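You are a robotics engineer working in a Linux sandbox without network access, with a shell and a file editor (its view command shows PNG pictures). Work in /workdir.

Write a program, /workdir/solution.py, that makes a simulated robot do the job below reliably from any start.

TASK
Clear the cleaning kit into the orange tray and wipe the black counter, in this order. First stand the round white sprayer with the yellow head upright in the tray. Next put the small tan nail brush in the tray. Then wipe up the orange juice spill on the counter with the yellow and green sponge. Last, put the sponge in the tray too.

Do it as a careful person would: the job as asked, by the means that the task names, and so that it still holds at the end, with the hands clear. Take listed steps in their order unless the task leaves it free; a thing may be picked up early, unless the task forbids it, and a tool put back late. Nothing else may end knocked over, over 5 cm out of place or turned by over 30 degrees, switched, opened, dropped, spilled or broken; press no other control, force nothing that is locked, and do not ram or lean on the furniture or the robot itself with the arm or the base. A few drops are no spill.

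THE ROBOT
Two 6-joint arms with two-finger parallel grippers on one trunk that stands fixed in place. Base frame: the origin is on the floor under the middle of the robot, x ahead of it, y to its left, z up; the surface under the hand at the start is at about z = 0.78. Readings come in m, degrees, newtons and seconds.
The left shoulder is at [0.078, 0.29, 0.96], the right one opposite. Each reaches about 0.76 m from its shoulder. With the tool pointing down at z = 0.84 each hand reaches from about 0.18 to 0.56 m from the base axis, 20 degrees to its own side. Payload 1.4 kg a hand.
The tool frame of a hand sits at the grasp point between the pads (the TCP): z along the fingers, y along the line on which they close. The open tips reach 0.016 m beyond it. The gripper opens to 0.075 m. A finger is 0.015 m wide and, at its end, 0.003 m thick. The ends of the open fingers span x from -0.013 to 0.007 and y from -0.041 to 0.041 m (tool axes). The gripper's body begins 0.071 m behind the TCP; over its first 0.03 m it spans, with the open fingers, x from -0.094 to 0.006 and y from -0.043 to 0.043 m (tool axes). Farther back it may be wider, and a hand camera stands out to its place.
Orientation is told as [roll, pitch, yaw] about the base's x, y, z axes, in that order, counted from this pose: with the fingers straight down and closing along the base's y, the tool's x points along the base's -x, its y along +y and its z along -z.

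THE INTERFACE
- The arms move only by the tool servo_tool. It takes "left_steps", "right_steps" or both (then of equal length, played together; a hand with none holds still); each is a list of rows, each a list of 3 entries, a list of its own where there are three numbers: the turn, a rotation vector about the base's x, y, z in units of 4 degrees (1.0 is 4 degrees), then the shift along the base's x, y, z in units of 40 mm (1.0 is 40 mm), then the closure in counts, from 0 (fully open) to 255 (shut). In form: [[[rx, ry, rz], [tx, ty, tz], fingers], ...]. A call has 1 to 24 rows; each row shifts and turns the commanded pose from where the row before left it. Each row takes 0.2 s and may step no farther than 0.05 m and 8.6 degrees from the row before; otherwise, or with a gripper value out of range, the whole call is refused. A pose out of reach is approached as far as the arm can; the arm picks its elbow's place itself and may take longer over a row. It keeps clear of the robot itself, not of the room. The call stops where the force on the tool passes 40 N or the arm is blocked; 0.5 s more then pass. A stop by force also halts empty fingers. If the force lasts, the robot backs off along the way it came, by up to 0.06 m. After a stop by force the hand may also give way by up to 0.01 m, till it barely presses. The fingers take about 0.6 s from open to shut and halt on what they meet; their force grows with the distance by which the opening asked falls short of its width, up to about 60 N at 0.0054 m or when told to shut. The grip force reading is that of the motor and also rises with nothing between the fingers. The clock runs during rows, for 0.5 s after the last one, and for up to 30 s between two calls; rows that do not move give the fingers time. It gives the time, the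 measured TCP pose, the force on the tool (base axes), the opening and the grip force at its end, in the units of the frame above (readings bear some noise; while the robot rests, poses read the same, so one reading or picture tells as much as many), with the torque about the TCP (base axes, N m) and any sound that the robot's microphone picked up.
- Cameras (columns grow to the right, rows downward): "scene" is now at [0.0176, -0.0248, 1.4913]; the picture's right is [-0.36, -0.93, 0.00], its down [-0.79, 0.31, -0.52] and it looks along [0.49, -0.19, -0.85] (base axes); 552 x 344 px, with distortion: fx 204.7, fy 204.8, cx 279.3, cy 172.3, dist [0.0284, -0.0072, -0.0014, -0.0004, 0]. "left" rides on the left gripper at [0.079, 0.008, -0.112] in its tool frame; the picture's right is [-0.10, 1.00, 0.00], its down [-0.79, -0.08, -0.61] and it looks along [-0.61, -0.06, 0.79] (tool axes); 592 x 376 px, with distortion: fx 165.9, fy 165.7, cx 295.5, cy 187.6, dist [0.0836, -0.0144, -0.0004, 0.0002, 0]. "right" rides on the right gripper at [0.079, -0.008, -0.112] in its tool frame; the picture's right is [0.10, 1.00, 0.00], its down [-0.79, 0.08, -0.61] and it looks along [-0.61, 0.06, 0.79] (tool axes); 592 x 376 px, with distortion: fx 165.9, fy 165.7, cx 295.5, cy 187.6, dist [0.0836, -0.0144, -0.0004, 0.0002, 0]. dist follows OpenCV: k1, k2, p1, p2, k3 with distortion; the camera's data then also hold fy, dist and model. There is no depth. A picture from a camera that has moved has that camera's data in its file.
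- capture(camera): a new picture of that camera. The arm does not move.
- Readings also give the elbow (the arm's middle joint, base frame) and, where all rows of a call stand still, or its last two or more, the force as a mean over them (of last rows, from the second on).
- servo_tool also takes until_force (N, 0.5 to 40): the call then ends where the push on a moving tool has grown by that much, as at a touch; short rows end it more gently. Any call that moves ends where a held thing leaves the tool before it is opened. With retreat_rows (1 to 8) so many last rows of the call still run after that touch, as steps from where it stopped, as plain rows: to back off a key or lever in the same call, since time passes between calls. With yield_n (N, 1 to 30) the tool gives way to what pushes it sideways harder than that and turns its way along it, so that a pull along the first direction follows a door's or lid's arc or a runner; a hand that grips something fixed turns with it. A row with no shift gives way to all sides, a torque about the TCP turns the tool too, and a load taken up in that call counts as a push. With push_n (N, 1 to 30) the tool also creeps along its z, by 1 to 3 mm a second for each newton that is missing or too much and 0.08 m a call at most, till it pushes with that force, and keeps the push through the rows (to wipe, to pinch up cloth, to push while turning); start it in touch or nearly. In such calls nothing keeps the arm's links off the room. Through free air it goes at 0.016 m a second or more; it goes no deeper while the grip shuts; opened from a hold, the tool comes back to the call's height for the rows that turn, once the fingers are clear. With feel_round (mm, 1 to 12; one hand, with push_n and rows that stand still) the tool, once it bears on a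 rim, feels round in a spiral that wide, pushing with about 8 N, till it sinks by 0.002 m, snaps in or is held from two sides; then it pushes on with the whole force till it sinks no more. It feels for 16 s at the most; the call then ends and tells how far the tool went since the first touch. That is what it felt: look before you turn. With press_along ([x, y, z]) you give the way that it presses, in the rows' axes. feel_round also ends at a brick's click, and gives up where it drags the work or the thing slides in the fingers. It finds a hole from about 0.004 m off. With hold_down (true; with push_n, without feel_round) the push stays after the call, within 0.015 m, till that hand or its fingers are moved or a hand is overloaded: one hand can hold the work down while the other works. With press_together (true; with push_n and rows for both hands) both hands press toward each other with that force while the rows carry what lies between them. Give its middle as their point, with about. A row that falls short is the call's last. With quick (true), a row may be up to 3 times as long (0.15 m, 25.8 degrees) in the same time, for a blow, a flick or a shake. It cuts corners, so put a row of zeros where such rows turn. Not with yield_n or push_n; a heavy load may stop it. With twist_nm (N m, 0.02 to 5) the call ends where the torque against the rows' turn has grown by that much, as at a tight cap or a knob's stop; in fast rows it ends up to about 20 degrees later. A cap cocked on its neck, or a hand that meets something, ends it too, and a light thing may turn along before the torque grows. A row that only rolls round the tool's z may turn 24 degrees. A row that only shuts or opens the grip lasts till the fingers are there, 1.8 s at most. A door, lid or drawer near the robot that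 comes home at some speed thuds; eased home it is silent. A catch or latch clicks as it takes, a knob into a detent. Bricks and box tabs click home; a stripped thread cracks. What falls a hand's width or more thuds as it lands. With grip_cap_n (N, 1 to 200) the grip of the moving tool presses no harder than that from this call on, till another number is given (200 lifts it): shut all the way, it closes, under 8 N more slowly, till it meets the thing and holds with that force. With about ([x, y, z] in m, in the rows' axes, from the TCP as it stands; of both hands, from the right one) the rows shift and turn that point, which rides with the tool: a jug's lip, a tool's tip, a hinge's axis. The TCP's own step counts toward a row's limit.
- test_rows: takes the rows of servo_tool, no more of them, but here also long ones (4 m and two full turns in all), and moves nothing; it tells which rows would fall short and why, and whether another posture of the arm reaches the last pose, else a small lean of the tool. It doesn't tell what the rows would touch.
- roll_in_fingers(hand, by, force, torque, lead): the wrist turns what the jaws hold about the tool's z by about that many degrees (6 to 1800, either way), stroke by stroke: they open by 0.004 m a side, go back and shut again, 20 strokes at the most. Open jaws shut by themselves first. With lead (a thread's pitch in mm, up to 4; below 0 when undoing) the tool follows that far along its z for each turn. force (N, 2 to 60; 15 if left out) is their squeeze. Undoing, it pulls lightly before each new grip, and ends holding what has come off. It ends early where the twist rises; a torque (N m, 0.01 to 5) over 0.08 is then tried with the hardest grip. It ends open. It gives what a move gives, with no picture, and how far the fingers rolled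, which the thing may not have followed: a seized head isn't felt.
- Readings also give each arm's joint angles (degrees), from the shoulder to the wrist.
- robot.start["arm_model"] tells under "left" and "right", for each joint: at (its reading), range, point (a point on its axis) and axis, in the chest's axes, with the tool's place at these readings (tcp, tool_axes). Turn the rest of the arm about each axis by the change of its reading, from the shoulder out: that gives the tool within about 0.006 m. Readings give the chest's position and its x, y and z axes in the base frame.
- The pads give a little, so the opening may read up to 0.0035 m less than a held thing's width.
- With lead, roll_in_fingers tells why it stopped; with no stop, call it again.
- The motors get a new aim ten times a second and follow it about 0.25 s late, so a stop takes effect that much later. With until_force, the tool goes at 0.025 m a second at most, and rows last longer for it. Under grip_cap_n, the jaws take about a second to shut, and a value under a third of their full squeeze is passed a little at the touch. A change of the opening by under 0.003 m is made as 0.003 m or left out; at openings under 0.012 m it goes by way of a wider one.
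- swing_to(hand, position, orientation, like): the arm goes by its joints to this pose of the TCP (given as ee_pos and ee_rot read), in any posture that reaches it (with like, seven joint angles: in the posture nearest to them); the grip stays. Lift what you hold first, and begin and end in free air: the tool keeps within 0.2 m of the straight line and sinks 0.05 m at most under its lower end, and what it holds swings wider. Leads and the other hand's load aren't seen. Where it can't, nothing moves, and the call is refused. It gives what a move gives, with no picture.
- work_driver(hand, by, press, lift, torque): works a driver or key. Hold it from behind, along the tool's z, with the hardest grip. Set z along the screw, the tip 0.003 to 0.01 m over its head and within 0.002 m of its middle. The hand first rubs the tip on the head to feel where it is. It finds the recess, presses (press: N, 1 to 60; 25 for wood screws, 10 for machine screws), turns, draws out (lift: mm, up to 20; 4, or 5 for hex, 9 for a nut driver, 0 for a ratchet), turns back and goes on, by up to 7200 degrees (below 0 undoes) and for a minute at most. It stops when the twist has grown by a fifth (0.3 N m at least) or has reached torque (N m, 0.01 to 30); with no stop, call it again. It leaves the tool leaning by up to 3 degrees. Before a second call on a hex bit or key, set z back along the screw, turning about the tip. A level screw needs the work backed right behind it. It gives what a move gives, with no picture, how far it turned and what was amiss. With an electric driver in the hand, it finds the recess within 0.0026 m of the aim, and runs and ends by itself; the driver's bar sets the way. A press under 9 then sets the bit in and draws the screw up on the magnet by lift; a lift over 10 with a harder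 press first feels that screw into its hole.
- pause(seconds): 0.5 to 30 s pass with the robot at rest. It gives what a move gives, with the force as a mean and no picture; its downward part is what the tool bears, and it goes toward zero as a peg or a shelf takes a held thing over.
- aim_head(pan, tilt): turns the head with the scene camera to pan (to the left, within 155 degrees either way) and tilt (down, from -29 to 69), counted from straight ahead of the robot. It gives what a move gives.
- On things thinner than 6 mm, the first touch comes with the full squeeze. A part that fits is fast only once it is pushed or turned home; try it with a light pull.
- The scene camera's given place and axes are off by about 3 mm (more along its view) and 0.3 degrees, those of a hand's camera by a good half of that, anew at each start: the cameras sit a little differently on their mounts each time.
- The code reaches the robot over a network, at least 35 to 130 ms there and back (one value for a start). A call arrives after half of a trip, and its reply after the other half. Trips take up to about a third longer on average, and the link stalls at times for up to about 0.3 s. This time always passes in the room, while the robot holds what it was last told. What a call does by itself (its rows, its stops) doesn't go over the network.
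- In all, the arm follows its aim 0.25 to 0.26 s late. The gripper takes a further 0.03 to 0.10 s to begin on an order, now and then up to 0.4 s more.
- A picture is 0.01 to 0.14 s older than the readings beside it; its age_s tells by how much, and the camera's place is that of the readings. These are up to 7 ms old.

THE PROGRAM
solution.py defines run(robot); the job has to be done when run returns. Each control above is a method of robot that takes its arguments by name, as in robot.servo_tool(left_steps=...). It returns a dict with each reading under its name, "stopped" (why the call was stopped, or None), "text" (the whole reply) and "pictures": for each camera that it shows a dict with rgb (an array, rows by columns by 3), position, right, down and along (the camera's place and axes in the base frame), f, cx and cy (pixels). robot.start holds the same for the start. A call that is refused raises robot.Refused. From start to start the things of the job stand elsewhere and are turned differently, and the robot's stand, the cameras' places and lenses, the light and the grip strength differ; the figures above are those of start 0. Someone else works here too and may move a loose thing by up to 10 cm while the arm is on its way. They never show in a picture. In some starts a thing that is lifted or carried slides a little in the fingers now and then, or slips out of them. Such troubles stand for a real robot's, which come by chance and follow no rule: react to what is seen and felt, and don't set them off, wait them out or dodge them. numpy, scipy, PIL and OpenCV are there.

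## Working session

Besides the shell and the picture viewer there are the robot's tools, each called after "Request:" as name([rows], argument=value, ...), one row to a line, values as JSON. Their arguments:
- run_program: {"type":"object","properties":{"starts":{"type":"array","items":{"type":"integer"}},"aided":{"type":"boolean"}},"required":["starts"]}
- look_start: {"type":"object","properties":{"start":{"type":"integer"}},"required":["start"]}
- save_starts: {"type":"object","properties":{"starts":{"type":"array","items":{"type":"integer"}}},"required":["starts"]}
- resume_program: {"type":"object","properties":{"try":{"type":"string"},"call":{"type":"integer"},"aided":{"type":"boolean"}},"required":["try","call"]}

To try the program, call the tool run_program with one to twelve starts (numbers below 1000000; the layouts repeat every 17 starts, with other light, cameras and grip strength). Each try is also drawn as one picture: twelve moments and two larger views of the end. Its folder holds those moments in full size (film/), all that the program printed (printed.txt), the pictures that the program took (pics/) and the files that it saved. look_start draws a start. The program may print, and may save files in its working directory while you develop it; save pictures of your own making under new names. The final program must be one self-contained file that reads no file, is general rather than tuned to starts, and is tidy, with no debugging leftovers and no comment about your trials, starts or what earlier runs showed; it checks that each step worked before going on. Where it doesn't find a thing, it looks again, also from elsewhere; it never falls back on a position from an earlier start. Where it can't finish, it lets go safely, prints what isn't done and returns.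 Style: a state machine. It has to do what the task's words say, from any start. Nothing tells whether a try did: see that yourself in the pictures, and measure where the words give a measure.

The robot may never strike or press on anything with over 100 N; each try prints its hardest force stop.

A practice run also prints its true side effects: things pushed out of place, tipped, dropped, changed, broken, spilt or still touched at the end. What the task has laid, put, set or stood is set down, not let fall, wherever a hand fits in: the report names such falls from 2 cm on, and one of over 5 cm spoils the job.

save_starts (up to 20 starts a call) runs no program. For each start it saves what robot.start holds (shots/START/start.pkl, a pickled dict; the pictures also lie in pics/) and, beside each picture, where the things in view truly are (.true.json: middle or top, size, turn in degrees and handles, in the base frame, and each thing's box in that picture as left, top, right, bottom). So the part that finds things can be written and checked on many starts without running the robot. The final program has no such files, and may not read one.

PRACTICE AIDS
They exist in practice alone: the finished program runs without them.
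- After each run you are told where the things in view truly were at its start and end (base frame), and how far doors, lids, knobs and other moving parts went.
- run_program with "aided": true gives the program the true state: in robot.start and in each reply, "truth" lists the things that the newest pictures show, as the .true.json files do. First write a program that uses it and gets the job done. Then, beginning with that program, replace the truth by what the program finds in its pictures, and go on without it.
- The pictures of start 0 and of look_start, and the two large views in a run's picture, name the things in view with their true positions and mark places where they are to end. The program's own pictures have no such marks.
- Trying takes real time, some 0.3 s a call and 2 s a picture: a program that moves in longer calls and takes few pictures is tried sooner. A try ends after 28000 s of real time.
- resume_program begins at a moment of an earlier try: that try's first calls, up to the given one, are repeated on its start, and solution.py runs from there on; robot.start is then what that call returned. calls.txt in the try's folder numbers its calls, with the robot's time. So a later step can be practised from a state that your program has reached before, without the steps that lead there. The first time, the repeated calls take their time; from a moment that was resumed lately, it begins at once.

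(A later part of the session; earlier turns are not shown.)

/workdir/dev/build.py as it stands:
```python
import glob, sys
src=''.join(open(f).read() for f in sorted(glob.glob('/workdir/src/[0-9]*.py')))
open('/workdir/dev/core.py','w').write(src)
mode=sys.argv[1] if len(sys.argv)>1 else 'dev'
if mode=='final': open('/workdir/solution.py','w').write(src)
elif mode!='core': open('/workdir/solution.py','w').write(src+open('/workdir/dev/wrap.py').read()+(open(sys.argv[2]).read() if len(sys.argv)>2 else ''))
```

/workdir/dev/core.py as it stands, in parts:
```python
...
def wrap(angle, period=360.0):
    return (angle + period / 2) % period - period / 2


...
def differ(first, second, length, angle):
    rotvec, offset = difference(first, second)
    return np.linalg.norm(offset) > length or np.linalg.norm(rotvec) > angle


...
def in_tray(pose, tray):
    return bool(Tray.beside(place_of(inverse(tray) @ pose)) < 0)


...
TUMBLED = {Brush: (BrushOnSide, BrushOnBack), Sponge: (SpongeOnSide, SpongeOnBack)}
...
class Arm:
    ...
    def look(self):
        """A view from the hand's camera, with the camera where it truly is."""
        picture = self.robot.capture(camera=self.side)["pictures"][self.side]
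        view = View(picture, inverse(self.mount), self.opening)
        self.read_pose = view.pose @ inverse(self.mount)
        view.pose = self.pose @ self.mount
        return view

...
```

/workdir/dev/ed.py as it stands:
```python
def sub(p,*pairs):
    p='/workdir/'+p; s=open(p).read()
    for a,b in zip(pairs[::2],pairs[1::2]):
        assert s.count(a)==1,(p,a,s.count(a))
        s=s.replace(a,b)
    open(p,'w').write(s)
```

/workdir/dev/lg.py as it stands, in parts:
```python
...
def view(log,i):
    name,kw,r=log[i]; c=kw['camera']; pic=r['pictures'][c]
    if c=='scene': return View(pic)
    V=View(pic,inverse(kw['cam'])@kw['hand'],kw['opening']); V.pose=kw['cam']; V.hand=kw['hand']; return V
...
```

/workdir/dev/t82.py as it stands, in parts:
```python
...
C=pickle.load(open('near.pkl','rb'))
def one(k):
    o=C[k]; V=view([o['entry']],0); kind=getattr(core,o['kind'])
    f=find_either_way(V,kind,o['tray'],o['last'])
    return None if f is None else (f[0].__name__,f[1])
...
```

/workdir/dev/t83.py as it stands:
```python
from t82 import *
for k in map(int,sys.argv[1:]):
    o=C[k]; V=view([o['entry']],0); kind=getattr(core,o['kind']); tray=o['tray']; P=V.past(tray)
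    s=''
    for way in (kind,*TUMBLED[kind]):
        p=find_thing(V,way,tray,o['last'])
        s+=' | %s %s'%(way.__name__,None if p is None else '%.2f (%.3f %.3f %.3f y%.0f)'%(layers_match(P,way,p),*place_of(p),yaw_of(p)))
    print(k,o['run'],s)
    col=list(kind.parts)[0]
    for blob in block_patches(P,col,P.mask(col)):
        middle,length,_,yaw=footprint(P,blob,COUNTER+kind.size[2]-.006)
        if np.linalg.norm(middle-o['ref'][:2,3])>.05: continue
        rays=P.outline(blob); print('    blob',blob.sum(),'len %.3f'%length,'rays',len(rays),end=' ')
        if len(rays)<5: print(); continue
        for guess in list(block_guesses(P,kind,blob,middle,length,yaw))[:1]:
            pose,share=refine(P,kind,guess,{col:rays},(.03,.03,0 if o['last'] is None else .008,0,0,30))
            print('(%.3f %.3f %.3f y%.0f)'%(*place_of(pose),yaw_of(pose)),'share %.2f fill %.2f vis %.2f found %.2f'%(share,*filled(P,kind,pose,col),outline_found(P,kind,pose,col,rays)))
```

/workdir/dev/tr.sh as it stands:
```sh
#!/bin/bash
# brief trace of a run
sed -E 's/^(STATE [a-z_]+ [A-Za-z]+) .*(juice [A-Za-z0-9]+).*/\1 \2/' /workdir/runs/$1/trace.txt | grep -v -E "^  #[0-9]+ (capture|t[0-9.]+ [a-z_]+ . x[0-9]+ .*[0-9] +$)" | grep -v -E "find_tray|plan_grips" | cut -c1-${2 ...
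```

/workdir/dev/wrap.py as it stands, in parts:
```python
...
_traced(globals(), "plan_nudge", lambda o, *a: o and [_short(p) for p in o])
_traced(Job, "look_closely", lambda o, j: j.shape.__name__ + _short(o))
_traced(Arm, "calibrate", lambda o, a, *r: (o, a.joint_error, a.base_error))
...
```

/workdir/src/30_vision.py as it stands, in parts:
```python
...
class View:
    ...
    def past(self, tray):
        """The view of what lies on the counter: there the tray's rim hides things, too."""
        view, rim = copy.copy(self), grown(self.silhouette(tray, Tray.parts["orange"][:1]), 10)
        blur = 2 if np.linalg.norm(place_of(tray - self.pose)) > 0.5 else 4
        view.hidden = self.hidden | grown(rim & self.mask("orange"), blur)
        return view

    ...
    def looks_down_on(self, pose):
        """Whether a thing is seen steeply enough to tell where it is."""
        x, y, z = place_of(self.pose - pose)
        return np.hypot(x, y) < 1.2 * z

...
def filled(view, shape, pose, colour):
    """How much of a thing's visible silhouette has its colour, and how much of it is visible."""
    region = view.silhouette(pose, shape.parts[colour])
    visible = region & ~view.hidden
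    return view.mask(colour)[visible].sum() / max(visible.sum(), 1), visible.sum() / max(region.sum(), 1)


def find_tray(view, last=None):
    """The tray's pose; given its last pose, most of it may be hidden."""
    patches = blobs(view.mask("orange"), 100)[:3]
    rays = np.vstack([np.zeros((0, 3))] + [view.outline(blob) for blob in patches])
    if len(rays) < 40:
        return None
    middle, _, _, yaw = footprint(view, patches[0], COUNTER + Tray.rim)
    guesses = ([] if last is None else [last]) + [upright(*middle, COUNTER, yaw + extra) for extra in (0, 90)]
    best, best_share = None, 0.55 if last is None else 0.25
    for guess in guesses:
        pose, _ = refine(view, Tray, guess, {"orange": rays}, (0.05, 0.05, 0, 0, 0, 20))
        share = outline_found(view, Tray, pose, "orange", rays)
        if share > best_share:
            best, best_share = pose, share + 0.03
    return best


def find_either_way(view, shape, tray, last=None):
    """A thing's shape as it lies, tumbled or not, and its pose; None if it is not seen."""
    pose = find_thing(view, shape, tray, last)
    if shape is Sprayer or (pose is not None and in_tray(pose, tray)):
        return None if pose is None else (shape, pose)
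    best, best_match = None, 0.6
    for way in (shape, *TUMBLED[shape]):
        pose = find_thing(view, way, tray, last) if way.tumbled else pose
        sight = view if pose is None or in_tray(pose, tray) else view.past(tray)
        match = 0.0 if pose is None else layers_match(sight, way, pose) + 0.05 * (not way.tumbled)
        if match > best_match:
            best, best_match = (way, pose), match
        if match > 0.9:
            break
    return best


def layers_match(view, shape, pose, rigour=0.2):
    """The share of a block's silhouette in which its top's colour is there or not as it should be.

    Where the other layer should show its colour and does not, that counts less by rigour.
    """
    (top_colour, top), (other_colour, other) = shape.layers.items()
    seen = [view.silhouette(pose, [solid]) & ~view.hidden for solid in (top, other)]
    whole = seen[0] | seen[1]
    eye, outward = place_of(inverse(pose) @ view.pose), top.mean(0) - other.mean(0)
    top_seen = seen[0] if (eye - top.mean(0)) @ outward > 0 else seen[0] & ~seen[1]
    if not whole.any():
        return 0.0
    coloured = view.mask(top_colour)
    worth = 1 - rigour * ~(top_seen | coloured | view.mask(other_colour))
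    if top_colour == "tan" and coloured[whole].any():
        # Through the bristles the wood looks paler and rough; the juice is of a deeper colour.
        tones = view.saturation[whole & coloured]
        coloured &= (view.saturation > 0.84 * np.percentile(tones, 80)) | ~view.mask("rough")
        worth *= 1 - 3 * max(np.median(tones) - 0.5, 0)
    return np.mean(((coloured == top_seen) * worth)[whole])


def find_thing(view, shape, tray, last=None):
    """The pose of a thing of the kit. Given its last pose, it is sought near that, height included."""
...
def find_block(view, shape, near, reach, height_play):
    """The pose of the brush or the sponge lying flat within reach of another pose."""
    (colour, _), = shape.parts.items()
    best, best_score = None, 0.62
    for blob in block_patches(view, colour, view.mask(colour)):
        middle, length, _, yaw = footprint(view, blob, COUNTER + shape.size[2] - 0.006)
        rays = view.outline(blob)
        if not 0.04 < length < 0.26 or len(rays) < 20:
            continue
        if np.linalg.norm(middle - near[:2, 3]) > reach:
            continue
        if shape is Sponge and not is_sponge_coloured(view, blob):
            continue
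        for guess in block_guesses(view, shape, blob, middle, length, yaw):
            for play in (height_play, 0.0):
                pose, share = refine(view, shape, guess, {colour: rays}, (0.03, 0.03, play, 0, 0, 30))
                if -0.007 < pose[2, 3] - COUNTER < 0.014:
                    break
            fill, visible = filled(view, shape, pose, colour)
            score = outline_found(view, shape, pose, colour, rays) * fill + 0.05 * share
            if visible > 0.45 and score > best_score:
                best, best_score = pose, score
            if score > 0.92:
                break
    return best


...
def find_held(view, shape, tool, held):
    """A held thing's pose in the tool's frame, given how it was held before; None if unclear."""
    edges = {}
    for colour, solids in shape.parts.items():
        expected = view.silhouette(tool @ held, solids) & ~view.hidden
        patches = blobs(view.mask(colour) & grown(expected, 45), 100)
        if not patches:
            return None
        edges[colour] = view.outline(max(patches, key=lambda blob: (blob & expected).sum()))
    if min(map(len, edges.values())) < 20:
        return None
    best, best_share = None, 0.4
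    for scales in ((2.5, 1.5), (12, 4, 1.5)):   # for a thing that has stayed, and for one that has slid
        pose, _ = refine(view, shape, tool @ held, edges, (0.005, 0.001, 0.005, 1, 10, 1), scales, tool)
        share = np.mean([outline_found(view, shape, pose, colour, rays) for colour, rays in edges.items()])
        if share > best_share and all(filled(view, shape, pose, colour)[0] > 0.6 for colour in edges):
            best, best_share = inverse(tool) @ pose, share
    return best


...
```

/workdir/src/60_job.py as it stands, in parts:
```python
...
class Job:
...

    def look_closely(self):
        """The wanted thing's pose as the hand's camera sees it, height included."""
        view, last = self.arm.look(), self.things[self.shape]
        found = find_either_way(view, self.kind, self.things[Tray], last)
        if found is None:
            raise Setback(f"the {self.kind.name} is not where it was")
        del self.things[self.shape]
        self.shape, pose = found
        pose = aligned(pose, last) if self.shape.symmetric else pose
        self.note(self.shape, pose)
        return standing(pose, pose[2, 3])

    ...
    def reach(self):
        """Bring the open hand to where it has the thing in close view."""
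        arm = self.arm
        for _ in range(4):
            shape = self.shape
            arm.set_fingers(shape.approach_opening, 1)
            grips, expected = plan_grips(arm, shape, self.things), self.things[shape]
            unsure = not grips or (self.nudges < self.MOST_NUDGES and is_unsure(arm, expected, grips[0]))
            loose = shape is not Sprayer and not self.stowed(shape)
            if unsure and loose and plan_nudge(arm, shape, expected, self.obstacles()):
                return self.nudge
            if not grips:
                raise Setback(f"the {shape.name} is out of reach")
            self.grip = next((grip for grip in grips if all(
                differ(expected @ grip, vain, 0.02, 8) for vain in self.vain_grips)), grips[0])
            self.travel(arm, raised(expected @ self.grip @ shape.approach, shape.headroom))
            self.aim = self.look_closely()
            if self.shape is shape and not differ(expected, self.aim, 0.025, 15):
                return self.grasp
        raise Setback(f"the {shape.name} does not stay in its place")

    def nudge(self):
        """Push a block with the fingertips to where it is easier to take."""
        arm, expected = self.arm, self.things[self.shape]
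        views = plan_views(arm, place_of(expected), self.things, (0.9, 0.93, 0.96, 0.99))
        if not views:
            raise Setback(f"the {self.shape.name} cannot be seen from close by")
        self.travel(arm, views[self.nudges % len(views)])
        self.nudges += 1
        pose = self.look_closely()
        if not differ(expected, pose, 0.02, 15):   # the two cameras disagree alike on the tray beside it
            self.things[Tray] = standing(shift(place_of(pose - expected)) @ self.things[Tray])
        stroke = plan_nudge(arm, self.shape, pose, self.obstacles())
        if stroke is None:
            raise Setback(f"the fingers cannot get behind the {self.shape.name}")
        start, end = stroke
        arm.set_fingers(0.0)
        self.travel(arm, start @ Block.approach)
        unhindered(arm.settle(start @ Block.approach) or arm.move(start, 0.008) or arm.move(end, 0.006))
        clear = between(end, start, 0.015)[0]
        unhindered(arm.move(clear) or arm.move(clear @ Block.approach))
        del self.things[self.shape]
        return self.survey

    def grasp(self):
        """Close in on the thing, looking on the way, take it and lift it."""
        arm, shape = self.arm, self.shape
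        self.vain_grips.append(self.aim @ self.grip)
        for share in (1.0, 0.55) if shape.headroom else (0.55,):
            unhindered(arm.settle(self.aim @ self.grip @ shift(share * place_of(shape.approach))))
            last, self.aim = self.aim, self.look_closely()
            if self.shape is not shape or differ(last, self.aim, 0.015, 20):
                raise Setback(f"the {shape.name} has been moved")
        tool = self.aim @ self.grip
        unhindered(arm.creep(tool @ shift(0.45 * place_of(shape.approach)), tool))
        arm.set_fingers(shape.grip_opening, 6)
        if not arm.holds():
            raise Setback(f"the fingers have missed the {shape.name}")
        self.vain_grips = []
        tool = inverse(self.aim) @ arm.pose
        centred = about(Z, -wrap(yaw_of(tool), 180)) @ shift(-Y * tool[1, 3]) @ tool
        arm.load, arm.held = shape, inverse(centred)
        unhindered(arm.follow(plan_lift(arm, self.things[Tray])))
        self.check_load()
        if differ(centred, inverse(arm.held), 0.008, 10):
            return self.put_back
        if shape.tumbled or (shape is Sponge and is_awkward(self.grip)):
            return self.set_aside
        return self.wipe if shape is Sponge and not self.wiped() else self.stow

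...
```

```bash
cd /workdir; python3 - <<'E'
import sys; sys.path.insert(0,'dev')
from ed import sub
s=open('src/30_vision.py').read()
a=s.index('def find_either_way'); b=s.index('def layers_match')
s=s[:a]+'''def find_either_way(view, shape, tray, last=None):
    """A thing's shape as it lies, tumbled or not, and its pose; None if it is not seen."""
    flat = find_thing(view, shape, tray, last)
    if shape is Sprayer or (flat is not None and in_tray(flat, tray)):
        return None if flat is None else (shape, flat)
    match = 0.0 if flat is None else layers_match(view.past(tray), shape, flat) + 0.05
    best, best_match = ((shape, flat), match) if match > 0.6 else (None, 0.6)
    for way in TUMBLED[shape]:
        pose = find_thing(view, way, tray, last) if best_match < 0.9 else None
        if pose is None:
            continue
        # A flat block with one side in the shade looks much like a tumbled one.
        doubt = 0.2 if best and best[0] is shape and not differ(flat, pose, 0.03, 360) else 0.0
        match = layers_match(view, way, pose)
        if match - doubt > best_match:
            best, best_match = (way, pose), match
    return best


'''+s[b:]
open('src/30_vision.py','w').write(s)
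sub('src/30_vision.py','if visible > 0.45 and','if visible > 0.3 and')
E
python3 dev/build.py core; cd dev; python3 t82.py a;  python3 t83.py 20 22 67 113 117 88 89
```

```text
scene Counter({'Brush': 43, 'Sponge': 15})
[]
hand Counter({'Brush': 58, 'Sponge': 30, None: 6, 'BrushOnBack': 5})
[6, 7, 15, 21, 23, 33, 52, 70, 71, 88, 89]
20 041_13  | Brush 0.94 (0.504 0.178 0.780 y4) | BrushOnSide 0.78 (0.505 0.192 0.780 y-178) | BrushOnBack None
    blob 153 len 0.102 rays 25 (0.504 0.178 0.780 y4) share 1.00 fill 1.00 vis 0.38 found 1.00
22 041_13  | Brush 0.98 (0.505 0.178 0.780 y4) | BrushOnSide 0.81 (0.515 0.193 0.780 y-179) | BrushOnBack 0.30 (0.514 0.194 0.780 y178)
    blob 157 len 0.102 rays 25 (0.505 0.178 0.780 y4) share 1.00 fill 1.00 vis 0.40 found 1.00
67 041_6  | Brush 0.98 (0.365 0.212 0.780 y9) | BrushOnSide 0.98 (0.368 0.213 0.780 y11) | BrushOnBack None
    blob 292 len 0.102 rays 38 (0.365 0.212 0.780 y9) share 1.00 fill 1.00 vis 0.40 found 1.00
113 042_16  | Brush 0.93 (0.485 0.119 0.780 y2) | BrushOnSide 0.81 (0.485 0.131 0.780 y179) | BrushOnBack 0.27 (0.493 0.125 0.780 y10)
    blob 183 len 0.100 rays 28 (0.485 0.119 0.780 y2) share 1.00 fill 0.99 vis 0.42 found 1.00
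117 042_16  | Brush 0.92 (0.486 0.118 0.780 y-178) | BrushOnSide 0.80 (0.495 0.130 0.780 y178) | BrushOnBack 0.29 (0.495 0.122 0.780 y7)
    blob 176 len 0.101 rays 28 (0.486 0.118 0.780 y-178) share 1.00 fill 1.00 vis 0.43 found 1.00
88 042_11  | Brush 0.52 (0.529 0.139 0.774 y131) | BrushOnSide None | BrushOnBack 0.57 (0.547 0.122 0.780 y141)
    blob 847 len 0.140 rays 77 (0.528 0.140 0.774 y131) share 0.79 fill 0.86 vis 1.00 found 0.78
    blob 369 len 0.096 rays 75 (0.520 0.149 0.775 y130) share 0.51 fill 0.75 vis 1.00 found 0.40
89 042_11  | Brush None | BrushOnSide None | BrushOnBack 0.56 (0.548 0.120 0.780 y-57)
    blob 879 len 0.135 rays 82 (0.521 0.148 0.775 y132) share 0.82 fill 0.75 vis 1.00 found 0.68
    blob 530 len 0.107 rays 85 (0.559 0.110 0.778 y137) share 0.46 fill 0.75 vis 1.00 found 0.57
```

```bash
cd /workdir/dev; python3 - <<'E'
from t82 import *
for k in (6,7,15,21,23,33,52,70,71,88,89):
    o=C[k]; V=view([o['entry']],0); kind=getattr(core,o['kind']); col=list(kind.parts)[0]
    print(k,o['run'],o['i'],np.round(filled(V.past(o['tray']),kind,o['last'],col),2),V.looks_down_on(o['last']))
E
bash tr.sh 042_start11 170 | sed -n '/#110 /,/#175 /p' | grep -v "servo" | cut -c1-230
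```

```text
6 041_0 80 [0.92 0.85] False
7 041_0 88 [0.88 0.89] False
15 041_0 219 [0.78 0.97] False
21 041_13 86 [0.   0.16] False
23 041_13 97 [0.85 0.77] False
33 041_15 117 [0.8  0.89] False
52 041_16 109 [0.59 0.96] False
70 041_6 92 [0. 0.] True
71 041_6 100 [0. 0.] True
88 042_11 118 [0.77 1.  ] False
89 042_11 127 [0.75 1.  ] False
```

```bash
cd /workdir; sed -n '/#110 /,/#200 /p' runs/042_start11/trace.txt | grep -v "servo" | cut -c1-200; cat runs/042_start11/printed.txt
```

```text
STATE survey BrushOnBack {'Tray': '(0.421 -0.039 0.780 y90 t0)', 'Sprayer': '(0.458 -0.105 0.784 y27 t0)', 'Sponge': '(0.600 0.179 0.780 y33 t0)', 'BrushOnBack': '(0.573 0.090 0.780 y139 t0)'} juice 5
  #113 capture scene
    find_tray (0.421 -0.039 0.780 y90 t0)
STATE choose BrushOnBack {'Tray': '(0.421 -0.039 0.780 y90 t0)', 'Sprayer': '(0.458 -0.105 0.784 y28 t0)', 'Brush': '(0.521 0.148 0.780 y132 t0)', 'Sponge': '(0.600 0.179 0.780 y33 t0)'} juice 538 cpu
    plan_grips []
    plan_grips lean -50 roll 0 yaw -0
STATE reach Brush {'Tray': '(0.421 -0.039 0.780 y90 t0)', 'Sprayer': '(0.458 -0.105 0.784 y28 t0)', 'Brush': '(0.521 0.148 0.780 y132 t0)', 'Sponge': '(0.600 0.179 0.780 y33 t0)'} juice 538 cpu 20.0
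    plan_grips lean -50 roll 0 yaw -0
  #116 capture left
    look_closely Brush(0.523 0.147 0.774 y132 t0)
STATE grasp Brush {'Tray': '(0.421 -0.039 0.780 y90 t0)', 'Sprayer': '(0.458 -0.105 0.784 y28 t0)', 'Sponge': '(0.600 0.179 0.780 y33 t0)', 'Brush': '(0.523 0.147 0.780 y132 t0)'} juice 538 cpu 21.1
  #118 capture left
SETBACK the nail brush is not where it was
STATE recover Brush {'Tray': '(0.421 -0.039 0.780 y90 t0)', 'Sprayer': '(0.458 -0.105 0.784 y28 t0)', 'Sponge': '(0.600 0.179 0.780 y33 t0)', 'Brush': '(0.523 0.147 0.780 y132 t0)'} juice 538 cpu 21.9
STATE survey Brush {'Tray': '(0.421 -0.039 0.780 y90 t0)', 'Sprayer': '(0.458 -0.105 0.784 y28 t0)', 'Sponge': '(0.600 0.179 0.780 y33 t0)', 'Brush': '(0.523 0.147 0.780 y132 t0)'} juice 538 cpu 21.9
  #122 capture scene
    find_tray (0.421 -0.039 0.780 y90 t0)
STATE choose Brush {'Tray': '(0.421 -0.039 0.780 y90 t0)', 'Sprayer': '(0.459 -0.105 0.784 y26 t0)', 'Brush': '(0.521 0.148 0.780 y132 t0)', 'Sponge': '(0.599 0.179 0.780 y33 t0)'} juice 544 cpu 24.1
    plan_grips []
    plan_grips lean -50 roll -2 yaw -4
STATE reach Brush {'Tray': '(0.421 -0.039 0.780 y90 t0)', 'Sprayer': '(0.459 -0.105 0.784 y26 t0)', 'Brush': '(0.521 0.148 0.780 y132 t0)', 'Sponge': '(0.599 0.179 0.780 y33 t0)'} juice 544 cpu 24.1
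    plan_grips lean -50 roll -2 yaw -4
  #125 capture left
    look_closely Brush(0.520 0.150 0.776 y131 t0)
STATE grasp Brush {'Tray': '(0.421 -0.039 0.780 y90 t0)', 'Sprayer': '(0.459 -0.105 0.784 y26 t0)', 'Sponge': '(0.599 0.179 0.780 y33 t0)', 'Brush': '(0.520 0.150 0.780 y131 t0)'} juice 544 cpu 25.2
  #127 capture left
SETBACK the nail brush is not where it was
STATE recover Brush {'Tray': '(0.421 -0.039 0.780 y90 t0)', 'Sprayer': '(0.459 -0.105 0.784 y26 t0)', 'Sponge': '(0.599 0.179 0.780 y33 t0)', 'Brush': '(0.520 0.150 0.780 y131 t0)'} juice 544 cpu 26.0
STATE survey Brush {'Tray': '(0.421 -0.039 0.780 y90 t0)', 'Sprayer': '(0.459 -0.105 0.784 y26 t0)', 'Sponge': '(0.599 0.179 0.780 y33 t0)', 'Brush': '(0.520 0.150 0.780 y131 t0)'} juice 544 cpu 26.0
  #131 capture scene
    find_tray (0.421 -0.039 0.780 y90 t0)
STATE choose Brush {'Tray': '(0.421 -0.039 0.780 y90 t0)', 'Sprayer': '(0.458 -0.105 0.784 y28 t0)', 'BrushOnSide': '(0.531 0.155 0.780 y130 t0)', 'Sponge': '(0.600 0.179 0.780 y33 t0)'} juice 542 cpu
    plan_grips []
    plan_grips lean -45 roll -6 yaw -9
STATE reach BrushOnSide {'Tray': '(0.421 -0.039 0.780 y90 t0)', 'Sprayer': '(0.458 -0.105 0.784 y28 t0)', 'BrushOnSide': '(0.531 0.155 0.780 y130 t0)', 'Sponge': '(0.600 0.179 0.780 y33 t0)'} juice 54
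    plan_grips lean -45 roll -6 yaw -9
  #134 capture left
    look_closely Brush(0.520 0.150 0.776 y130 t0)
    plan_grips lean -50 roll 4 yaw 7
  #137 capture left
    look_closely BrushOnBack(0.567 0.093 0.780 y135 t0)
    plan_grips []
    plan_nudge None
SETBACK the nail brush is out of reach
STATE recover BrushOnBack {'Tray': '(0.421 -0.039 0.780 y90 t0)', 'Sprayer': '(0.458 -0.105 0.784 y28 t0)', 'Sponge': '(0.600 0.179 0.780 y33 t0)', 'BrushOnBack': '(0.567 0.093 0.780 y135 t0)'} juice 
STATE survey BrushOnBack {'Tray': '(0.421 -0.039 0.780 y90 t0)', 'Sprayer': '(0.458 -0.105 0.784 y28 t0)', 'Sponge': '(0.600 0.179 0.780 y33 t0)', 'BrushOnBack': '(0.567 0.093 0.780 y135 t0)'} juice 5
  #142 capture scene
    find_tray (0.421 -0.039 0.780 y90 t0)
STATE choose BrushOnBack {'Tray': '(0.421 -0.039 0.780 y90 t0)', 'Sprayer': '(0.458 -0.105 0.784 y29 t0)', 'BrushOnSide': '(0.531 0.154 0.780 y130 t0)', 'Sponge': '(0.599 0.178 0.780 y33 t0)'} juice 5
    plan_grips []
    plan_grips lean -35 roll -10 yaw -8
STATE reach BrushOnSide {'Tray': '(0.421 -0.039 0.780 y90 t0)', 'Sprayer': '(0.458 -0.105 0.784 y29 t0)', 'BrushOnSide': '(0.531 0.154 0.780 y130 t0)', 'Sponge': '(0.599 0.178 0.780 y33 t0)'} juice 54
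    plan_grips lean -35 roll -10 yaw -8
    plan_nudge None
  #145 capture left
    look_closely Brush(0.521 0.149 0.775 y130 t0)
    plan_grips []
    plan_nudge None
SETBACK the nail brush is out of reach
STATE recover Brush {'Tray': '(0.421 -0.039 0.780 y90 t0)', 'Sprayer': '(0.458 -0.105 0.784 y29 t0)', 'Sponge': '(0.599 0.178 0.780 y33 t0)', 'Brush': '(0.521 0.149 0.780 y130 t0)'} juice 541 cpu 33.6
STATE survey Brush {'Tray': '(0.421 -0.039 0.780 y90 t0)', 'Sprayer': '(0.458 -0.105 0.784 y29 t0)', 'Sponge': '(0.599 0.178 0.780 y33 t0)', 'Brush': '(0.521 0.149 0.780 y130 t0)'} juice 541 cpu 33.6
  #150 capture scene
    find_tray (0.421 -0.039 0.780 y90 t0)
STATE choose Brush {'Tray': '(0.421 -0.039 0.780 y90 t0)', 'Sprayer': '(0.459 -0.105 0.784 y28 t0)', 'Brush': '(0.521 0.148 0.780 y132 t0)', 'Sponge': '(0.597 0.177 0.780 y32 t0)'} juice 537 cpu 35.8
    plan_grips []
    plan_grips []
STATE reach Brush {'Tray': '(0.421 -0.039 0.780 y90 t0)', 'Sprayer': '(0.459 -0.105 0.784 y28 t0)', 'Brush': '(0.521 0.148 0.780 y132 t0)', 'Sponge': '(0.597 0.177 0.780 y32 t0)'} juice 537 cpu 35.8
    plan_grips []
    plan_nudge None
SETBACK the nail brush is out of reach
STATE recover Brush {'Tray': '(0.421 -0.039 0.780 y90 t0)', 'Sprayer': '(0.459 -0.105 0.784 y28 t0)', 'Brush': '(0.521 0.148 0.780 y132 t0)', 'Sponge': '(0.597 0.177 0.780 y32 t0)'} juice 537 cpu 35.8
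STATE survey Brush {'Tray': '(0.421 -0.039 0.780 y90 t0)', 'Sprayer': '(0.459 -0.105 0.784 y28 t0)', 'Brush': '(0.521 0.148 0.780 y132 t0)', 'Sponge': '(0.597 0.177 0.780 y32 t0)'} juice 537 cpu 35.8
  #152 capture scene
    find_tray (0.421 -0.039 0.780 y90 t0)
STATE choose Brush {'Tray': '(0.421 -0.039 0.780 y90 t0)', 'Sprayer': '(0.459 -0.105 0.784 y28 t0)', 'Brush': '(0.521 0.148 0.780 y132 t0)', 'Sponge': '(0.600 0.179 0.780 y33 t0)'} juice 540 cpu 38.0
    plan_grips []
    plan_grips lean -50 roll 0 yaw -0
STATE reach Brush {'Tray': '(0.421 -0.039 0.780 y90 t0)', 'Sprayer': '(0.459 -0.105 0.784 y28 t0)', 'Brush': '(0.521 0.148 0.780 y132 t0)', 'Sponge': '(0.600 0.179 0.780 y33 t0)'} juice 540 cpu 38.0
    plan_grips lean -50 roll 0 yaw -0
  #155 capture left
    look_closely BrushOnBack(0.575 0.087 0.780 y139 t0)
    plan_grips lean -30 roll 8 yaw 5
    plan_nudge None
  #158 capture left
    look_closely Brush(0.523 0.146 0.776 y130 t0)
    plan_grips []
    plan_nudge None
SETBACK the nail brush is out of reach
STATE recover Brush {'Tray': '(0.421 -0.039 0.780 y90 t0)', 'Sprayer': '(0.459 -0.105 0.784 y28 t0)', 'Sponge': '(0.600 0.179 0.780 y33 t0)', 'Brush': '(0.523 0.146 0.780 y130 t0)'} juice 540 cpu 39.1
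STATE survey Brush {'Tray': '(0.421 -0.039 0.780 y90 t0)', 'Sprayer': '(0.459 -0.105 0.784 y28 t0)', 'Sponge': '(0.600 0.179 0.780 y33 t0)', 'Brush': '(0.523 0.146 0.780 y130 t0)'} juice 540 cpu 39.1
  #163 capture scene
    find_tray (0.421 -0.039 0.780 y90 t0)
STATE choose Brush {'Tray': '(0.421 -0.039 0.780 y90 t0)', 'Sprayer': '(0.458 -0.105 0.784 y27 t0)', 'BrushOnSide': '(0.530 0.154 0.780 y131 t0)', 'Sponge': '(0.600 0.179 0.780 y33 t0)'} juice 536 cpu
    plan_grips []
    plan_grips lean -45 roll -6 yaw -9
STATE reach BrushOnSide {'Tray': '(0.421 -0.039 0.780 y90 t0)', 'Sprayer': '(0.458 -0.105 0.784 y27 t0)', 'BrushOnSide': '(0.530 0.154 0.780 y131 t0)', 'Sponge': '(0.600 0.179 0.780 y33 t0)'} juice 53
    plan_grips lean -45 roll -6 yaw -9
  #166 capture left
    look_closely Brush(0.521 0.149 0.775 y130 t0)
    plan_grips []
    plan_nudge None
SETBACK the nail brush is out of reach
STATE recover Brush {'Tray': '(0.421 -0.039 0.780 y90 t0)', 'Sprayer': '(0.458 -0.105 0.784 y27 t0)', 'Sponge': '(0.600 0.179 0.780 y33 t0)', 'Brush': '(0.521 0.149 0.780 y130 t0)'} juice 536 cpu 42.2
STATE survey Brush {'Tray': '(0.421 -0.039 0.780 y90 t0)', 'Sprayer': '(0.458 -0.105 0.784 y27 t0)', 'Sponge': '(0.600 0.179 0.780 y33 t0)', 'Brush': '(0.521 0.149 0.780 y130 t0)'} juice 536 cpu 42.3
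  #171 capture scene
    find_tray (0.421 -0.039 0.780 y90 t0)
STATE choose Brush {'Tray': '(0.421 -0.039 0.780 y90 t0)', 'Sprayer': '(0.458 -0.106 0.784 y26 t0)', 'Brush': '(0.521 0.148 0.780 y132 t0)', 'Sponge': '(0.599 0.179 0.780 y33 t0)'} juice 538 cpu 44.4
    plan_grips []
    plan_grips []
STATE reach Brush {'Tray': '(0.421 -0.039 0.780 y90 t0)', 'Sprayer': '(0.458 -0.106 0.784 y26 t0)', 'Brush': '(0.521 0.148 0.780 y132 t0)', 'Sponge': '(0.599 0.179 0.780 y33 t0)'} juice 538 cpu 44.4
    plan_grips []
    plan_nudge None
SETBACK the nail brush is out of reach
STATE recover Brush {'Tray': '(0.421 -0.039 0.780 y90 t0)', 'Sprayer': '(0.458 -0.106 0.784 y26 t0)', 'Brush': '(0.521 0.148 0.780 y132 t0)', 'Sponge': '(0.599 0.179 0.780 y33 t0)'} juice 538 cpu 44.5
STATE survey Brush {'Tray': '(0.421 -0.039 0.780 y90 t0)', 'Sprayer': '(0.458 -0.106 0.784 y26 t0)', 'Brush': '(0.521 0.148 0.780 y132 t0)', 'Sponge': '(0.599 0.179 0.780 y33 t0)'} juice 538 cpu 44.5
  #173 capture scene
    find_tray (0.420 -0.039 0.780 y90 t0)
STATE choose Brush {'Tray': '(0.420 -0.039 0.780 y90 t0)', 'Sprayer': '(0.459 -0.105 0.784 y28 t0)', 'BrushOnSide': '(0.530 0.154 0.780 y130 t0)', 'Sponge': '(0.600 0.179 0.780 y34 t0)'} juice 544 cpu
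    plan_grips []
    plan_grips lean -45 roll -6 yaw -9
STATE give_up BrushOnSide {'Tray': '(0.420 -0.039 0.780 y90 t0)', 'Sprayer': '(0.459 -0.105 0.784 y28 t0)', 'BrushOnSide': '(0.530 0.154 0.780 y130 t0)', 'Sponge': '(0.600 0.179 0.780 y34 t0)'} juice 
cpu 46.597834931
scenario nail brush gap -0.001 along 0.030
Setback in reach: the nail brush is out of reach
Setback in grasp: the nail brush is not where it was
Setback in grasp: the nail brush is not where it was
Setback in reach: the nail brush is out of reach
Setback in reach: the nail brush is out of reach
Setback in reach: the nail brush is out of reach
Setback in reach: the nail brush is out of reach
Setback in reach: the nail brush is out of reach
Setback in reach: the nail brush is out of reach
Not done: put the nail brush in the tray; wipe up the juice; put the sponge in the tray
```

```bash
cd /workdir; python3 - <<'E'
import sys; sys.path.insert(0,'dev')
from ed import sub
sub('src/60_job.py',
'''    def look_closely(self):
        """The wanted thing's pose as the hand's camera sees it, height included."""
        view, last = self.arm.look(), self.things[self.shape]
        found = find_either_way(view, self.kind, self.things[Tray], last)
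        if found is None:
''','''    def look_closely(self, expected):
        """The wanted thing's pose as the hand's camera sees it, height included."""
        view, last = self.arm.look(), self.things[self.shape]
        found = find_either_way(view, self.kind, self.things[Tray], last)
        unclear = found is None or (found[0].tumbled and found[0] is not self.shape)
        if unclear and not view.looks_down_on(last) and shows(view, self.shape, expected):
            return expected   # seen from low down, its outline runs into its mirror image in the counter
        if found is None:
''',
'''            self.aim = self.look_closely()
            if self.shape is shape''','''            self.aim = self.look_closely(expected)
            if self.shape is shape''',
'pose = self.look_closely()','pose = self.look_closely(expected)',
'self.aim, self.look_closely()','self.aim, self.look_closely(self.aim)')
sub('src/30_vision.py',
'''def find_tray(view''','''def shows(view, shape, pose, least=0.7):
    """Whether a thing's colours are seen where it would be at that pose."""
    return all(filled(view, shape, pose, colour)[0] > least for colour in shape.parts)


def find_tray(view''',
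'all(filled(view, shape, pose, colour)[0] > 0.6 for colour in edges)','shows(view, shape, pose, 0.6)')
sub('dev/wrap.py','lambda o, j: j.shape','lambda o, j, e: j.shape')
E
python3 dev/build.py core; cd dev; time python3 t42.py 037 039
```

```text
('Brush', 'left', False) 52 bad 0 [0.75 0.84 0.93]
('Brush', 'scene', False) 65 bad 0 [0.76 0.79 0.93]
('Brush', 'scene', True) 50 bad 0 [0.35 0.49 0.77]
('Sponge', 'left', False) 52 bad 0 [0.83 0.9  0.92]
('Sponge', 'scene', False) 92 bad 0 [0.81 0.85 0.88]
('Sponge', 'scene', True) 23 bad 0 [0.67 0.69 0.74]
[]
real	0m27.858s
user	0m52.035s
sys	0m0.939s
```

```bash
cd /workdir; python3 dev/build.py dev dev/x_wall.py
```

```text
(no output)
```

Request:
run_program(starts=[5,6,11,13,16,3,8,10])

```text
start 5: the program ran to its end; ended at 400 s after 205 calls; force stops 0; side effects: sponge was laid on the spill, not wiped over it; picture: runs/044_start5/film.png
truly, at the start (base frame, m): water sprayer middle [0.41, -0.32, 0.851], turned -90.0 degrees; tray top [0.414, -0.068, 0.784], turned -98.0 degrees; nail brush middle [0.328, 0.16, 0.797], turned -142.0 degrees; sponge middle [0.618, 0.197, 0.796]; yellow spray head middle [0.41, -0.304, 0.88], turned -90.0 degrees; red trigger middle [0.41, -0.281, 0.924], turned to -0.0 degrees (shut 0.0, open 20.0); orange tray middle [0.414, -0.068, 0.809], turned -98.0 degrees; empty soap carton middle [0.606, 0.334, 0.797], turned -104.0 degrees; red-striped cloth middle [0.665, -0.035, 0.781], its own corners [[0.554, 0.054, 0.782], [0.566, -0.139, 0.782], [0.775, -0.12, 0.781], [0.762, 0.07, 0.782]], 97% lying open
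truly, at the end (base frame, m): water sprayer middle [0.436, -0.141, 0.855], turned -153.0 degrees; tray top [0.414, -0.068, 0.784], turned -97.0 degrees; nail brush middle [0.396, 0.101, 0.797], turned 124.0 degrees; sponge middle [0.618, 0.197, 0.796]; yellow spray head middle [0.45, -0.134, 0.884], turned -153.0 degrees; laundry capsule middle [0.591, 0.483, 0.794], turned 4.0 degrees; laundry capsule middle [0.589, 0.526, 0.794], turned -2.0 degrees; red trigger middle [0.47, -0.123, 0.928], turned to -0.0 degrees (shut 0.0, open 20.0); capsule box middle [0.62, 0.505, 0.8], turned -90.0 degrees; empty soap carton middle [0.606, 0.334, 0.797], turned -104.0 degrees
truly, parts that move: red trigger turns from 0 (shut) to 20 (open) degrees: -0 at the start, -0 to -0 on the way, -0 at the end; bathroom cleaner trigger turns from 0 (shut) to 20 (open) degrees: -0 at the start, -0 to -0 on the way, -0 at the end; top counter drawer slides from 0 (shut) to 420 (open) mm: 0 at the start, 0 to 0 on the way, 0 at the end; middle counter drawer slides from 0 (shut) to 420 (open) mm: 0 at the start, 0 to 0 on the way, 0 at the end; left cupboard door turns from 0 (shut) to 100 (open) degrees: 0 at the start, 0 to 0 on the way, 0 at the end
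scenario nail brush gap 0.003 along -0.019
Not done: put the nail brush in the tray; wipe up the juice; put the sponge in the tray

start 6: the program ran to its end; ended at 434 s after 289 calls; force stops 0; side effects: none; picture: runs/044_start6/film.png
truly, at the start (base frame, m): water sprayer middle [0.41, -0.22, 0.851], turned -90.0 degrees; tray top [0.384, 0.058, 0.784], turned -83.0 degrees; nail brush middle [0.321, 0.291, 0.797], turned 177.0 degrees; sponge middle [0.574, 0.251, 0.796]; yellow spray head middle [0.41, -0.204, 0.88], turned -90.0 degrees; red trigger middle [0.41, -0.181, 0.924], turned to -0.0 degrees (shut 0.0, open 20.0); orange tray middle [0.384, 0.058, 0.809], turned -83.0 degrees; empty soap carton middle [0.606, 0.434, 0.797], turned -104.0 degrees; top counter drawer middle [0.504, 0.415, 0.63], slid to 0.0 (shut 0.0, open 0.42); red-striped cloth middle [0.665, 0.065, 0.781], its own corners [[0.554, 0.154, 0.782], [0.565, -0.039, 0.782], [0.775, -0.02, 0.781], [0.762, 0.17, 0.782]], 97% lying open; laundry capsule middle [0.591, 0.583, 0.794], turned 4.0 degrees
truly, at the end (base frame, m): water sprayer middle [0.43, -0.007, 0.855], turned -148.0 degrees; tray top [0.387, 0.056, 0.784], turned -85.0 degrees; nail brush middle [0.345, 0.055, 0.801], turned 96.0 degrees; sponge middle [0.43, 0.097, 0.8]; empty soap carton middle [0.606, 0.434, 0.797], turned -104.0 degrees; laundry capsule middle [0.591, 0.583, 0.794], turned 4.0 degrees; laundry capsule middle [0.589, 0.626, 0.794], turned -2.0 degrees
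truly, parts that move: red trigger turns from 0 (shut) to 20 (open) degrees: -0 at the start, -0 to -0 on the way, -0 at the end; top counter drawer slides from 0 (shut) to 420 (open) mm: 0 at the start, 0 to 0 on the way, 0 at the end; bathroom cleaner trigger turns from 0 (shut) to 20 (open) degrees: -0 at the start, -0 to -0 on the way, -0 at the end; middle counter drawer slides from 0 (shut) to 420 (open) mm: 0 at the start, 0 to 0 on the way, 0 at the end; left cupboard door turns from 0 (shut) to 100 (open) degrees: 0 at the start, 0 to 0 on the way, 0 at the end
scenario nail brush gap -0.006 along 0.008
Setback in stow: the left hand does not get where it should
scenario sponge gap 0.008 along 0.023
Done: the counter is wiped and the kit is in the tray.

start 11: the program ran to its end; ended at 422 s after 262 calls; force stops 0; side effects: none; picture: runs/044_start11/film.png
truly, at the start (base frame, m): water sprayer middle [0.41, -0.27, 0.851], turned -90.0 degrees; tray top [0.42, -0.03, 0.784], turned -90.0 degrees; nail brush middle [0.329, 0.246, 0.797], turned -170.0 degrees; sponge middle [0.564, 0.175, 0.796]; yellow spray head middle [0.41, -0.254, 0.88], turned -90.0 degrees; red trigger middle [0.41, -0.231, 0.924], turned to -0.0 degrees (shut 0.0, open 20.0); orange tray middle [0.42, -0.03, 0.809], turned -90.0 degrees
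truly, at the end (base frame, m): water sprayer middle [0.453, -0.094, 0.855], turned -149.0 degrees; tray top [0.42, -0.03, 0.784], turned -90.0 degrees; nail brush middle [0.468, 0.006, 0.801], turned 94.0 degrees; sponge middle [0.399, -0.013, 0.8]; laundry capsule middle [0.591, 0.533, 0.794], turned 4.0 degrees; yellow spray head middle [0.467, -0.086, 0.884], turned -149.0 degrees; laundry capsule middle [0.589, 0.576, 0.794], turned -2.0 degrees; empty soap carton middle [0.606, 0.384, 0.797], turned -104.0 degrees
truly, parts that move: red trigger turns from 0 (shut) to 20 (open) degrees: -0 at the start, -0 to -0 on the way, -0 at the end; bathroom cleaner trigger turns from 0 (shut) to 20 (open) degrees: -0 at the start, -0 to -0 on the way, -0 at the end; top counter drawer slides from 0 (shut) to 420 (open) mm: 0 at the start, 0 to 0 on the way, 0 at the end; middle counter drawer slides from 0 (shut) to 420 (open) mm: 0 at the start, 0 to 0 on the way, 0 at the end; left cupboard door turns from 0 (shut) to 100 (open) degrees: 0 at the start, 0 to 0 on the way, 0 at the end
scenario nail brush gap 0.001 along -0.002
Setback in reach: the nail brush is out of reach
Setback in reach: the nail brush is out of reach
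Setback in reach: the nail brush is out of reach
scenario sponge gap -0.004 along -0.011
Done: the counter is wiped and the kit is in the tray.

start 13: the program ran to its end; ended at 220 s after 148 calls; force stops 0; side effects: sponge was laid on the spill, not wiped over it; picture: runs/044_start13/film.png
truly, at the start (base frame, m): water sprayer middle [0.46, -0.22, 0.851], turned -90.0 degrees; tray top [0.47, 0.02, 0.784], turned -90.0 degrees; nail brush middle [0.379, 0.229, 0.797], turned 27.0 degrees; sponge middle [0.619, 0.278, 0.796]; yellow spray head middle [0.46, -0.204, 0.88], turned -90.0 degrees; red trigger middle [0.46, -0.181, 0.924], turned to -0.0 degrees (shut 0.0, open 20.0); orange tray middle [0.47, 0.02, 0.809], turned -90.0 degrees; empty soap carton middle [0.656, 0.434, 0.797], turned -104.0 degrees; top counter drawer middle [0.554, 0.415, 0.63], slid to 0.0 (shut 0.0, open 0.42)
truly, at the end (base frame, m): water sprayer middle [0.501, -0.046, 0.855], turned -150.0 degrees; tray top [0.47, 0.02, 0.784], turned -90.0 degrees; nail brush middle [0.59, 0.16, 0.797], turned 0.0 degrees; sponge middle [0.619, 0.278, 0.796]
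truly, parts that move: red trigger turns from 0 (shut) to 20 (open) degrees: -0 at the start, -0 to -0 on the way, -0 at the end; top counter drawer slides from 0 (shut) to 420 (open) mm: 0 at the start, 0 to 0 on the way, 0 at the end; bathroom cleaner trigger turns from 0 (shut) to 20 (open) degrees: -0 at the start, -0 to -0 on the way, -0 at the end; left cupboard door turns from 0 (shut) to 100 (open) degrees: 0 at the start, 0 to 0 on the way, 0 at the end
scenario nail brush gap -0.003 along 0.021
Setback in reach: the nail brush is out of reach
Setback in reach: the nail brush is out of reach
Setback in reach: the nail brush is out of reach
Setback in reach: the nail brush is out of reach
Setback in reach: the nail brush is out of reach
Setback in reach: the nail brush is out of reach
Setback in reach: the nail brush is out of reach
Setback in reach: the nail brush is out of reach
Setback in reach: the nail brush is out of reach
Not done: put the nail brush in the tray; wipe up the juice; put the sponge in the tray

start 16: the program ran to its end; ended at 343 s after 224 calls; force stops 0; side effects: none; picture: runs/044_start16/film.png
truly, at the start (base frame, m): water sprayer middle [0.46, -0.27, 0.851], turned -90.0 degrees; tray top [0.47, -0.03, 0.784], turned -90.0 degrees; nail brush middle [0.37, 0.178, 0.797], turned 138.0 degrees; sponge middle [0.642, 0.262, 0.796]; yellow spray head middle [0.46, -0.254, 0.88], turned -90.0 degrees; red trigger middle [0.46, -0.231, 0.924], turned to -0.0 degrees (shut 0.0, open 20.0); orange tray middle [0.47, -0.03, 0.809], turned -90.0 degrees
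truly, at the end (base frame, m): water sprayer middle [0.505, -0.094, 0.855], turned -148.0 degrees; tray top [0.47, -0.03, 0.784], turned -90.0 degrees; nail brush middle [0.424, 0.004, 0.801], turned -90.0 degrees; sponge middle [0.498, 0.0, 0.8]; yellow spray head middle [0.518, -0.085, 0.884], turned -148.0 degrees
truly, parts that move: red trigger turns from 0 (shut) to 20 (open) degrees: -0 at the start, -0 to -0 on the way, -0 at the end; bathroom cleaner trigger turns from 0 (shut) to 20 (open) degrees: -0 at the start, -0 to -0 on the way, -0 at the end; top counter drawer slides from 0 (shut) to 420 (open) mm: 0 at the start, 0 to 0 on the way, 0 at the end; left cupboard door turns from 0 (shut) to 100 (open) degrees: 0 at the start, 0 to 0 on the way, 0 at the end; middle counter drawer slides from 0 (shut) to 420 (open) mm: 0 at the start, 0 to 0 on the way, 0 at the end
scenario nail brush gap -0.004 along 0.029
Setback in stow: the left hand does not get where it should
Done: the counter is wiped and the kit is in the tray.

start 3: the program ran to its end; ended at 382 s after 238 calls; force stops 0; side effects: none; picture: runs/044_start3/film.png
truly, at the start (base frame, m): water sprayer middle [0.36, -0.22, 0.851], turned -90.0 degrees; tray top [0.33, 0.014, 0.784], turned 90.0 degrees; nail brush middle [0.297, 0.327, 0.797], turned -120.0 degrees; sponge middle [0.564, 0.228, 0.796]; red trigger middle [0.36, -0.181, 0.924], turned to -0.0 degrees (shut 0.0, open 20.0); yellow spray head middle [0.36, -0.204, 0.88], turned -90.0 degrees; orange tray middle [0.33, 0.014, 0.809], turned 90.0 degrees; checked cloth middle [0.578, -0.134, 0.792], its own corners [[0.625, -0.073, 0.781], [0.501, -0.045, 0.781], [0.506, -0.231, 0.781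], [0.618, -0.193, 0.781]], 52% lying open; red-striped cloth middle [0.615, 0.065, 0.781], its own corners [[0.504, 0.154, 0.782], [0.515, -0.039, 0.782], [0.725, -0.02, 0.781], [0.712, 0.17, 0.782]], 97% lying open; empty soap carton middle [0.556, 0.434, 0.797], turned -104.0 degrees
truly, at the end (base frame, m): water sprayer middle [0.364, -0.052, 0.855], turned -147.0 degrees; tray top [0.333, 0.016, 0.784], turned 89.0 degrees; nail brush middle [0.3, 0.069, 0.801], turned 74.0 degrees; sponge middle [0.377, 0.057, 0.8]; empty soap carton middle [0.556, 0.434, 0.797], turned -104.0 degrees; laundry capsule middle [0.541, 0.583, 0.794], turned 4.0 degrees; laundry capsule middle [0.539, 0.626, 0.794], turned -2.0 degrees; capsule box middle [0.57, 0.605, 0.8], turned -90.0 degrees; yellow spray head middle [0.378, -0.043, 0.884], turned -147.0 degrees; laundry capsule middle [0.601, 0.584, 0.794], turned -4.0 degrees
truly, parts that move: red trigger turns from 0 (shut) to 20 (open) degrees: -0 at the start, -0 to -0 on the way, -0 at the end; top counter drawer slides from 0 (shut) to 420 (open) mm: 0 at the start, 0 to 0 on the way, 0 at the end; bathroom cleaner trigger turns from 0 (shut) to 20 (open) degrees: -0 at the start, -0 to -0 on the way, -0 at the end; middle counter drawer slides from 0 (shut) to 420 (open) mm: 0 at the start, 0 to 0 on the way, 0 at the end; left cupboard door turns from 0 (shut) to 100 (open) degrees: 0 at the start, 0 to 0 on the way, 0 at the end
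scenario nail brush gap 0.005 along 0.002
Setback in stow: the left hand does not get where it should
Done: the counter is wiped and the kit is in the tray.

start 8: the program ran to its end; ended at 344 s after 219 calls; force stops 0; side effects: none; picture: runs/044_start8/film.png
truly, at the start (base frame, m): water sprayer middle [0.36, -0.27, 0.851], turned -90.0 degrees; tray top [0.359, 0.0, 0.784], turned -84.0 degrees; nail brush middle [0.296, 0.286, 0.797], turned -122.0 degrees; sponge middle [0.595, 0.177, 0.796]; yellow spray head middle [0.36, -0.254, 0.88], turned -90.0 degrees; red trigger middle [0.36, -0.231, 0.924], turned to -0.0 degrees (shut 0.0, open 20.0); orange tray middle [0.359, 0.0, 0.809], turned -84.0 degrees; empty soap carton middle [0.556, 0.384, 0.797], turned -104.0 degrees; bathroom cleaner trigger middle [0.743, 0.204, 1.005], turned to -0.0 degrees (shut 0.0, open 20.0); checked cloth middle [0.578, -0.184, 0.792], its own corners [[0.625, -0.123, 0.781], [0.501, -0.095, 0.781], [0.506, -0.281, 0.781], [0.618, -0.243, 0.781]], 52% lying open; laundry capsule middle [0.541, 0.533, 0.794], turned 4.0 degrees; top counter drawer middle [0.454, 0.365, 0.63], slid to 0.0 (shut 0.0, open 0.42); red-striped cloth middle [0.615, 0.015, 0.781], its own corners [[0.504, 0.104, 0.782], [0.515, -0.089, 0.782], [0.725, -0.07, 0.781], [0.712, 0.12, 0.782]], 97% lying open
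truly, at the end (base frame, m): water sprayer middle [0.399, -0.06, 0.855], turned -144.0 degrees; tray top [0.359, 0.0, 0.784], turned -84.0 degrees; nail brush middle [0.307, 0.005, 0.801], turned 95.0 degrees; sponge middle [0.385, 0.064, 0.8]; laundry capsule middle [0.541, 0.533, 0.794], turned 4.0 degrees; laundry capsule middle [0.539, 0.576, 0.794], turned -2.0 degrees; empty soap carton middle [0.556, 0.384, 0.797], turned -104.0 degrees; capsule box middle [0.57, 0.555, 0.8], turned -90.0 degrees; laundry capsule middle [0.601, 0.534, 0.794], turned -4.0 degrees; laundry capsule middle [0.6, 0.577, 0.794], turned 3.0 degrees
truly, parts that move: red trigger turns from 0 (shut) to 20 (open) degrees: -0 at the start, -0 to -0 on the way, -0 at the end; bathroom cleaner trigger turns from 0 (shut) to 20 (open) degrees: -0 at the start, -0 to -0 on the way, -0 at the end; top counter drawer slides from 0 (shut) to 420 (open) mm: 0 at the start, 0 to 0 on the way, 0 at the end; middle counter drawer slides from 0 (shut) to 420 (open) mm: 0 at the start, 0 to 0 on the way, 0 at the end; left cupboard door turns from 0 (shut) to 100 (open) degrees: 0 at the start, 0 to 0 on the way, 0 at the end
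scenario nail brush gap 0.006 along -0.019
scenario sponge gap -0.006 along -0.001
Done: the counter is wiped and the kit is in the tray.

start 10: the program ran to its end; ended at 504 s after 330 calls; force stops 0; side effects: none; picture: runs/044_start10/film.png
truly, at the start (base frame, m): water sprayer middle [0.46, -0.27, 0.851], turned -90.0 degrees; tray top [0.47, -0.03, 0.784], turned -90.0 degrees; nail brush middle [0.365, 0.174, 0.797], turned 106.0 degrees; sponge middle [0.707, 0.194, 0.796]; yellow spray head middle [0.46, -0.254, 0.88], turned -90.0 degrees; red trigger middle [0.46, -0.231, 0.924], turned to -0.0 degrees (shut 0.0, open 20.0); orange tray middle [0.47, -0.03, 0.809], turned -90.0 degrees
truly, at the end (base frame, m): water sprayer middle [0.501, -0.096, 0.855], turned -147.0 degrees; tray top [0.468, -0.03, 0.784], turned -89.0 degrees; nail brush middle [0.419, -0.007, 0.801], turned 91.0 degrees; sponge middle [0.495, 0.012, 0.8]
truly, parts that move: red trigger turns from 0 (shut) to 20 (open) degrees: -0 at the start, -0 to -0 on the way, -0 at the end; bathroom cleaner trigger turns from 0 (shut) to 20 (open) degrees: -0 at the start, -0 to -0 on the way, -0 at the end; top counter drawer slides from 0 (shut) to 420 (open) mm: 0 at the start, 0 to 0 on the way, 0 at the end; left cupboard door turns from 0 (shut) to 100 (open) degrees: 0 at the start, 0 to 0 on the way, 0 at the end; middle counter drawer slides from 0 (shut) to 420 (open) mm: 0 at the start, 0 to 0 on the way, 0 at the end
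scenario nail brush gap 0.000 along 0.035
Setback in nudge: the fingers cannot get behind the nail brush
Setback in nudge: the fingers cannot get behind the nail brush
Setback in nudge: the fingers cannot get behind the nail brush
Setback in nudge: the fingers cannot get behind the nail brush
Setback in nudge: the fingers cannot get behind the nail brush
scenario sponge gap -0.001 along -0.013
Done: the counter is wiped and the kit is in the tray.
```

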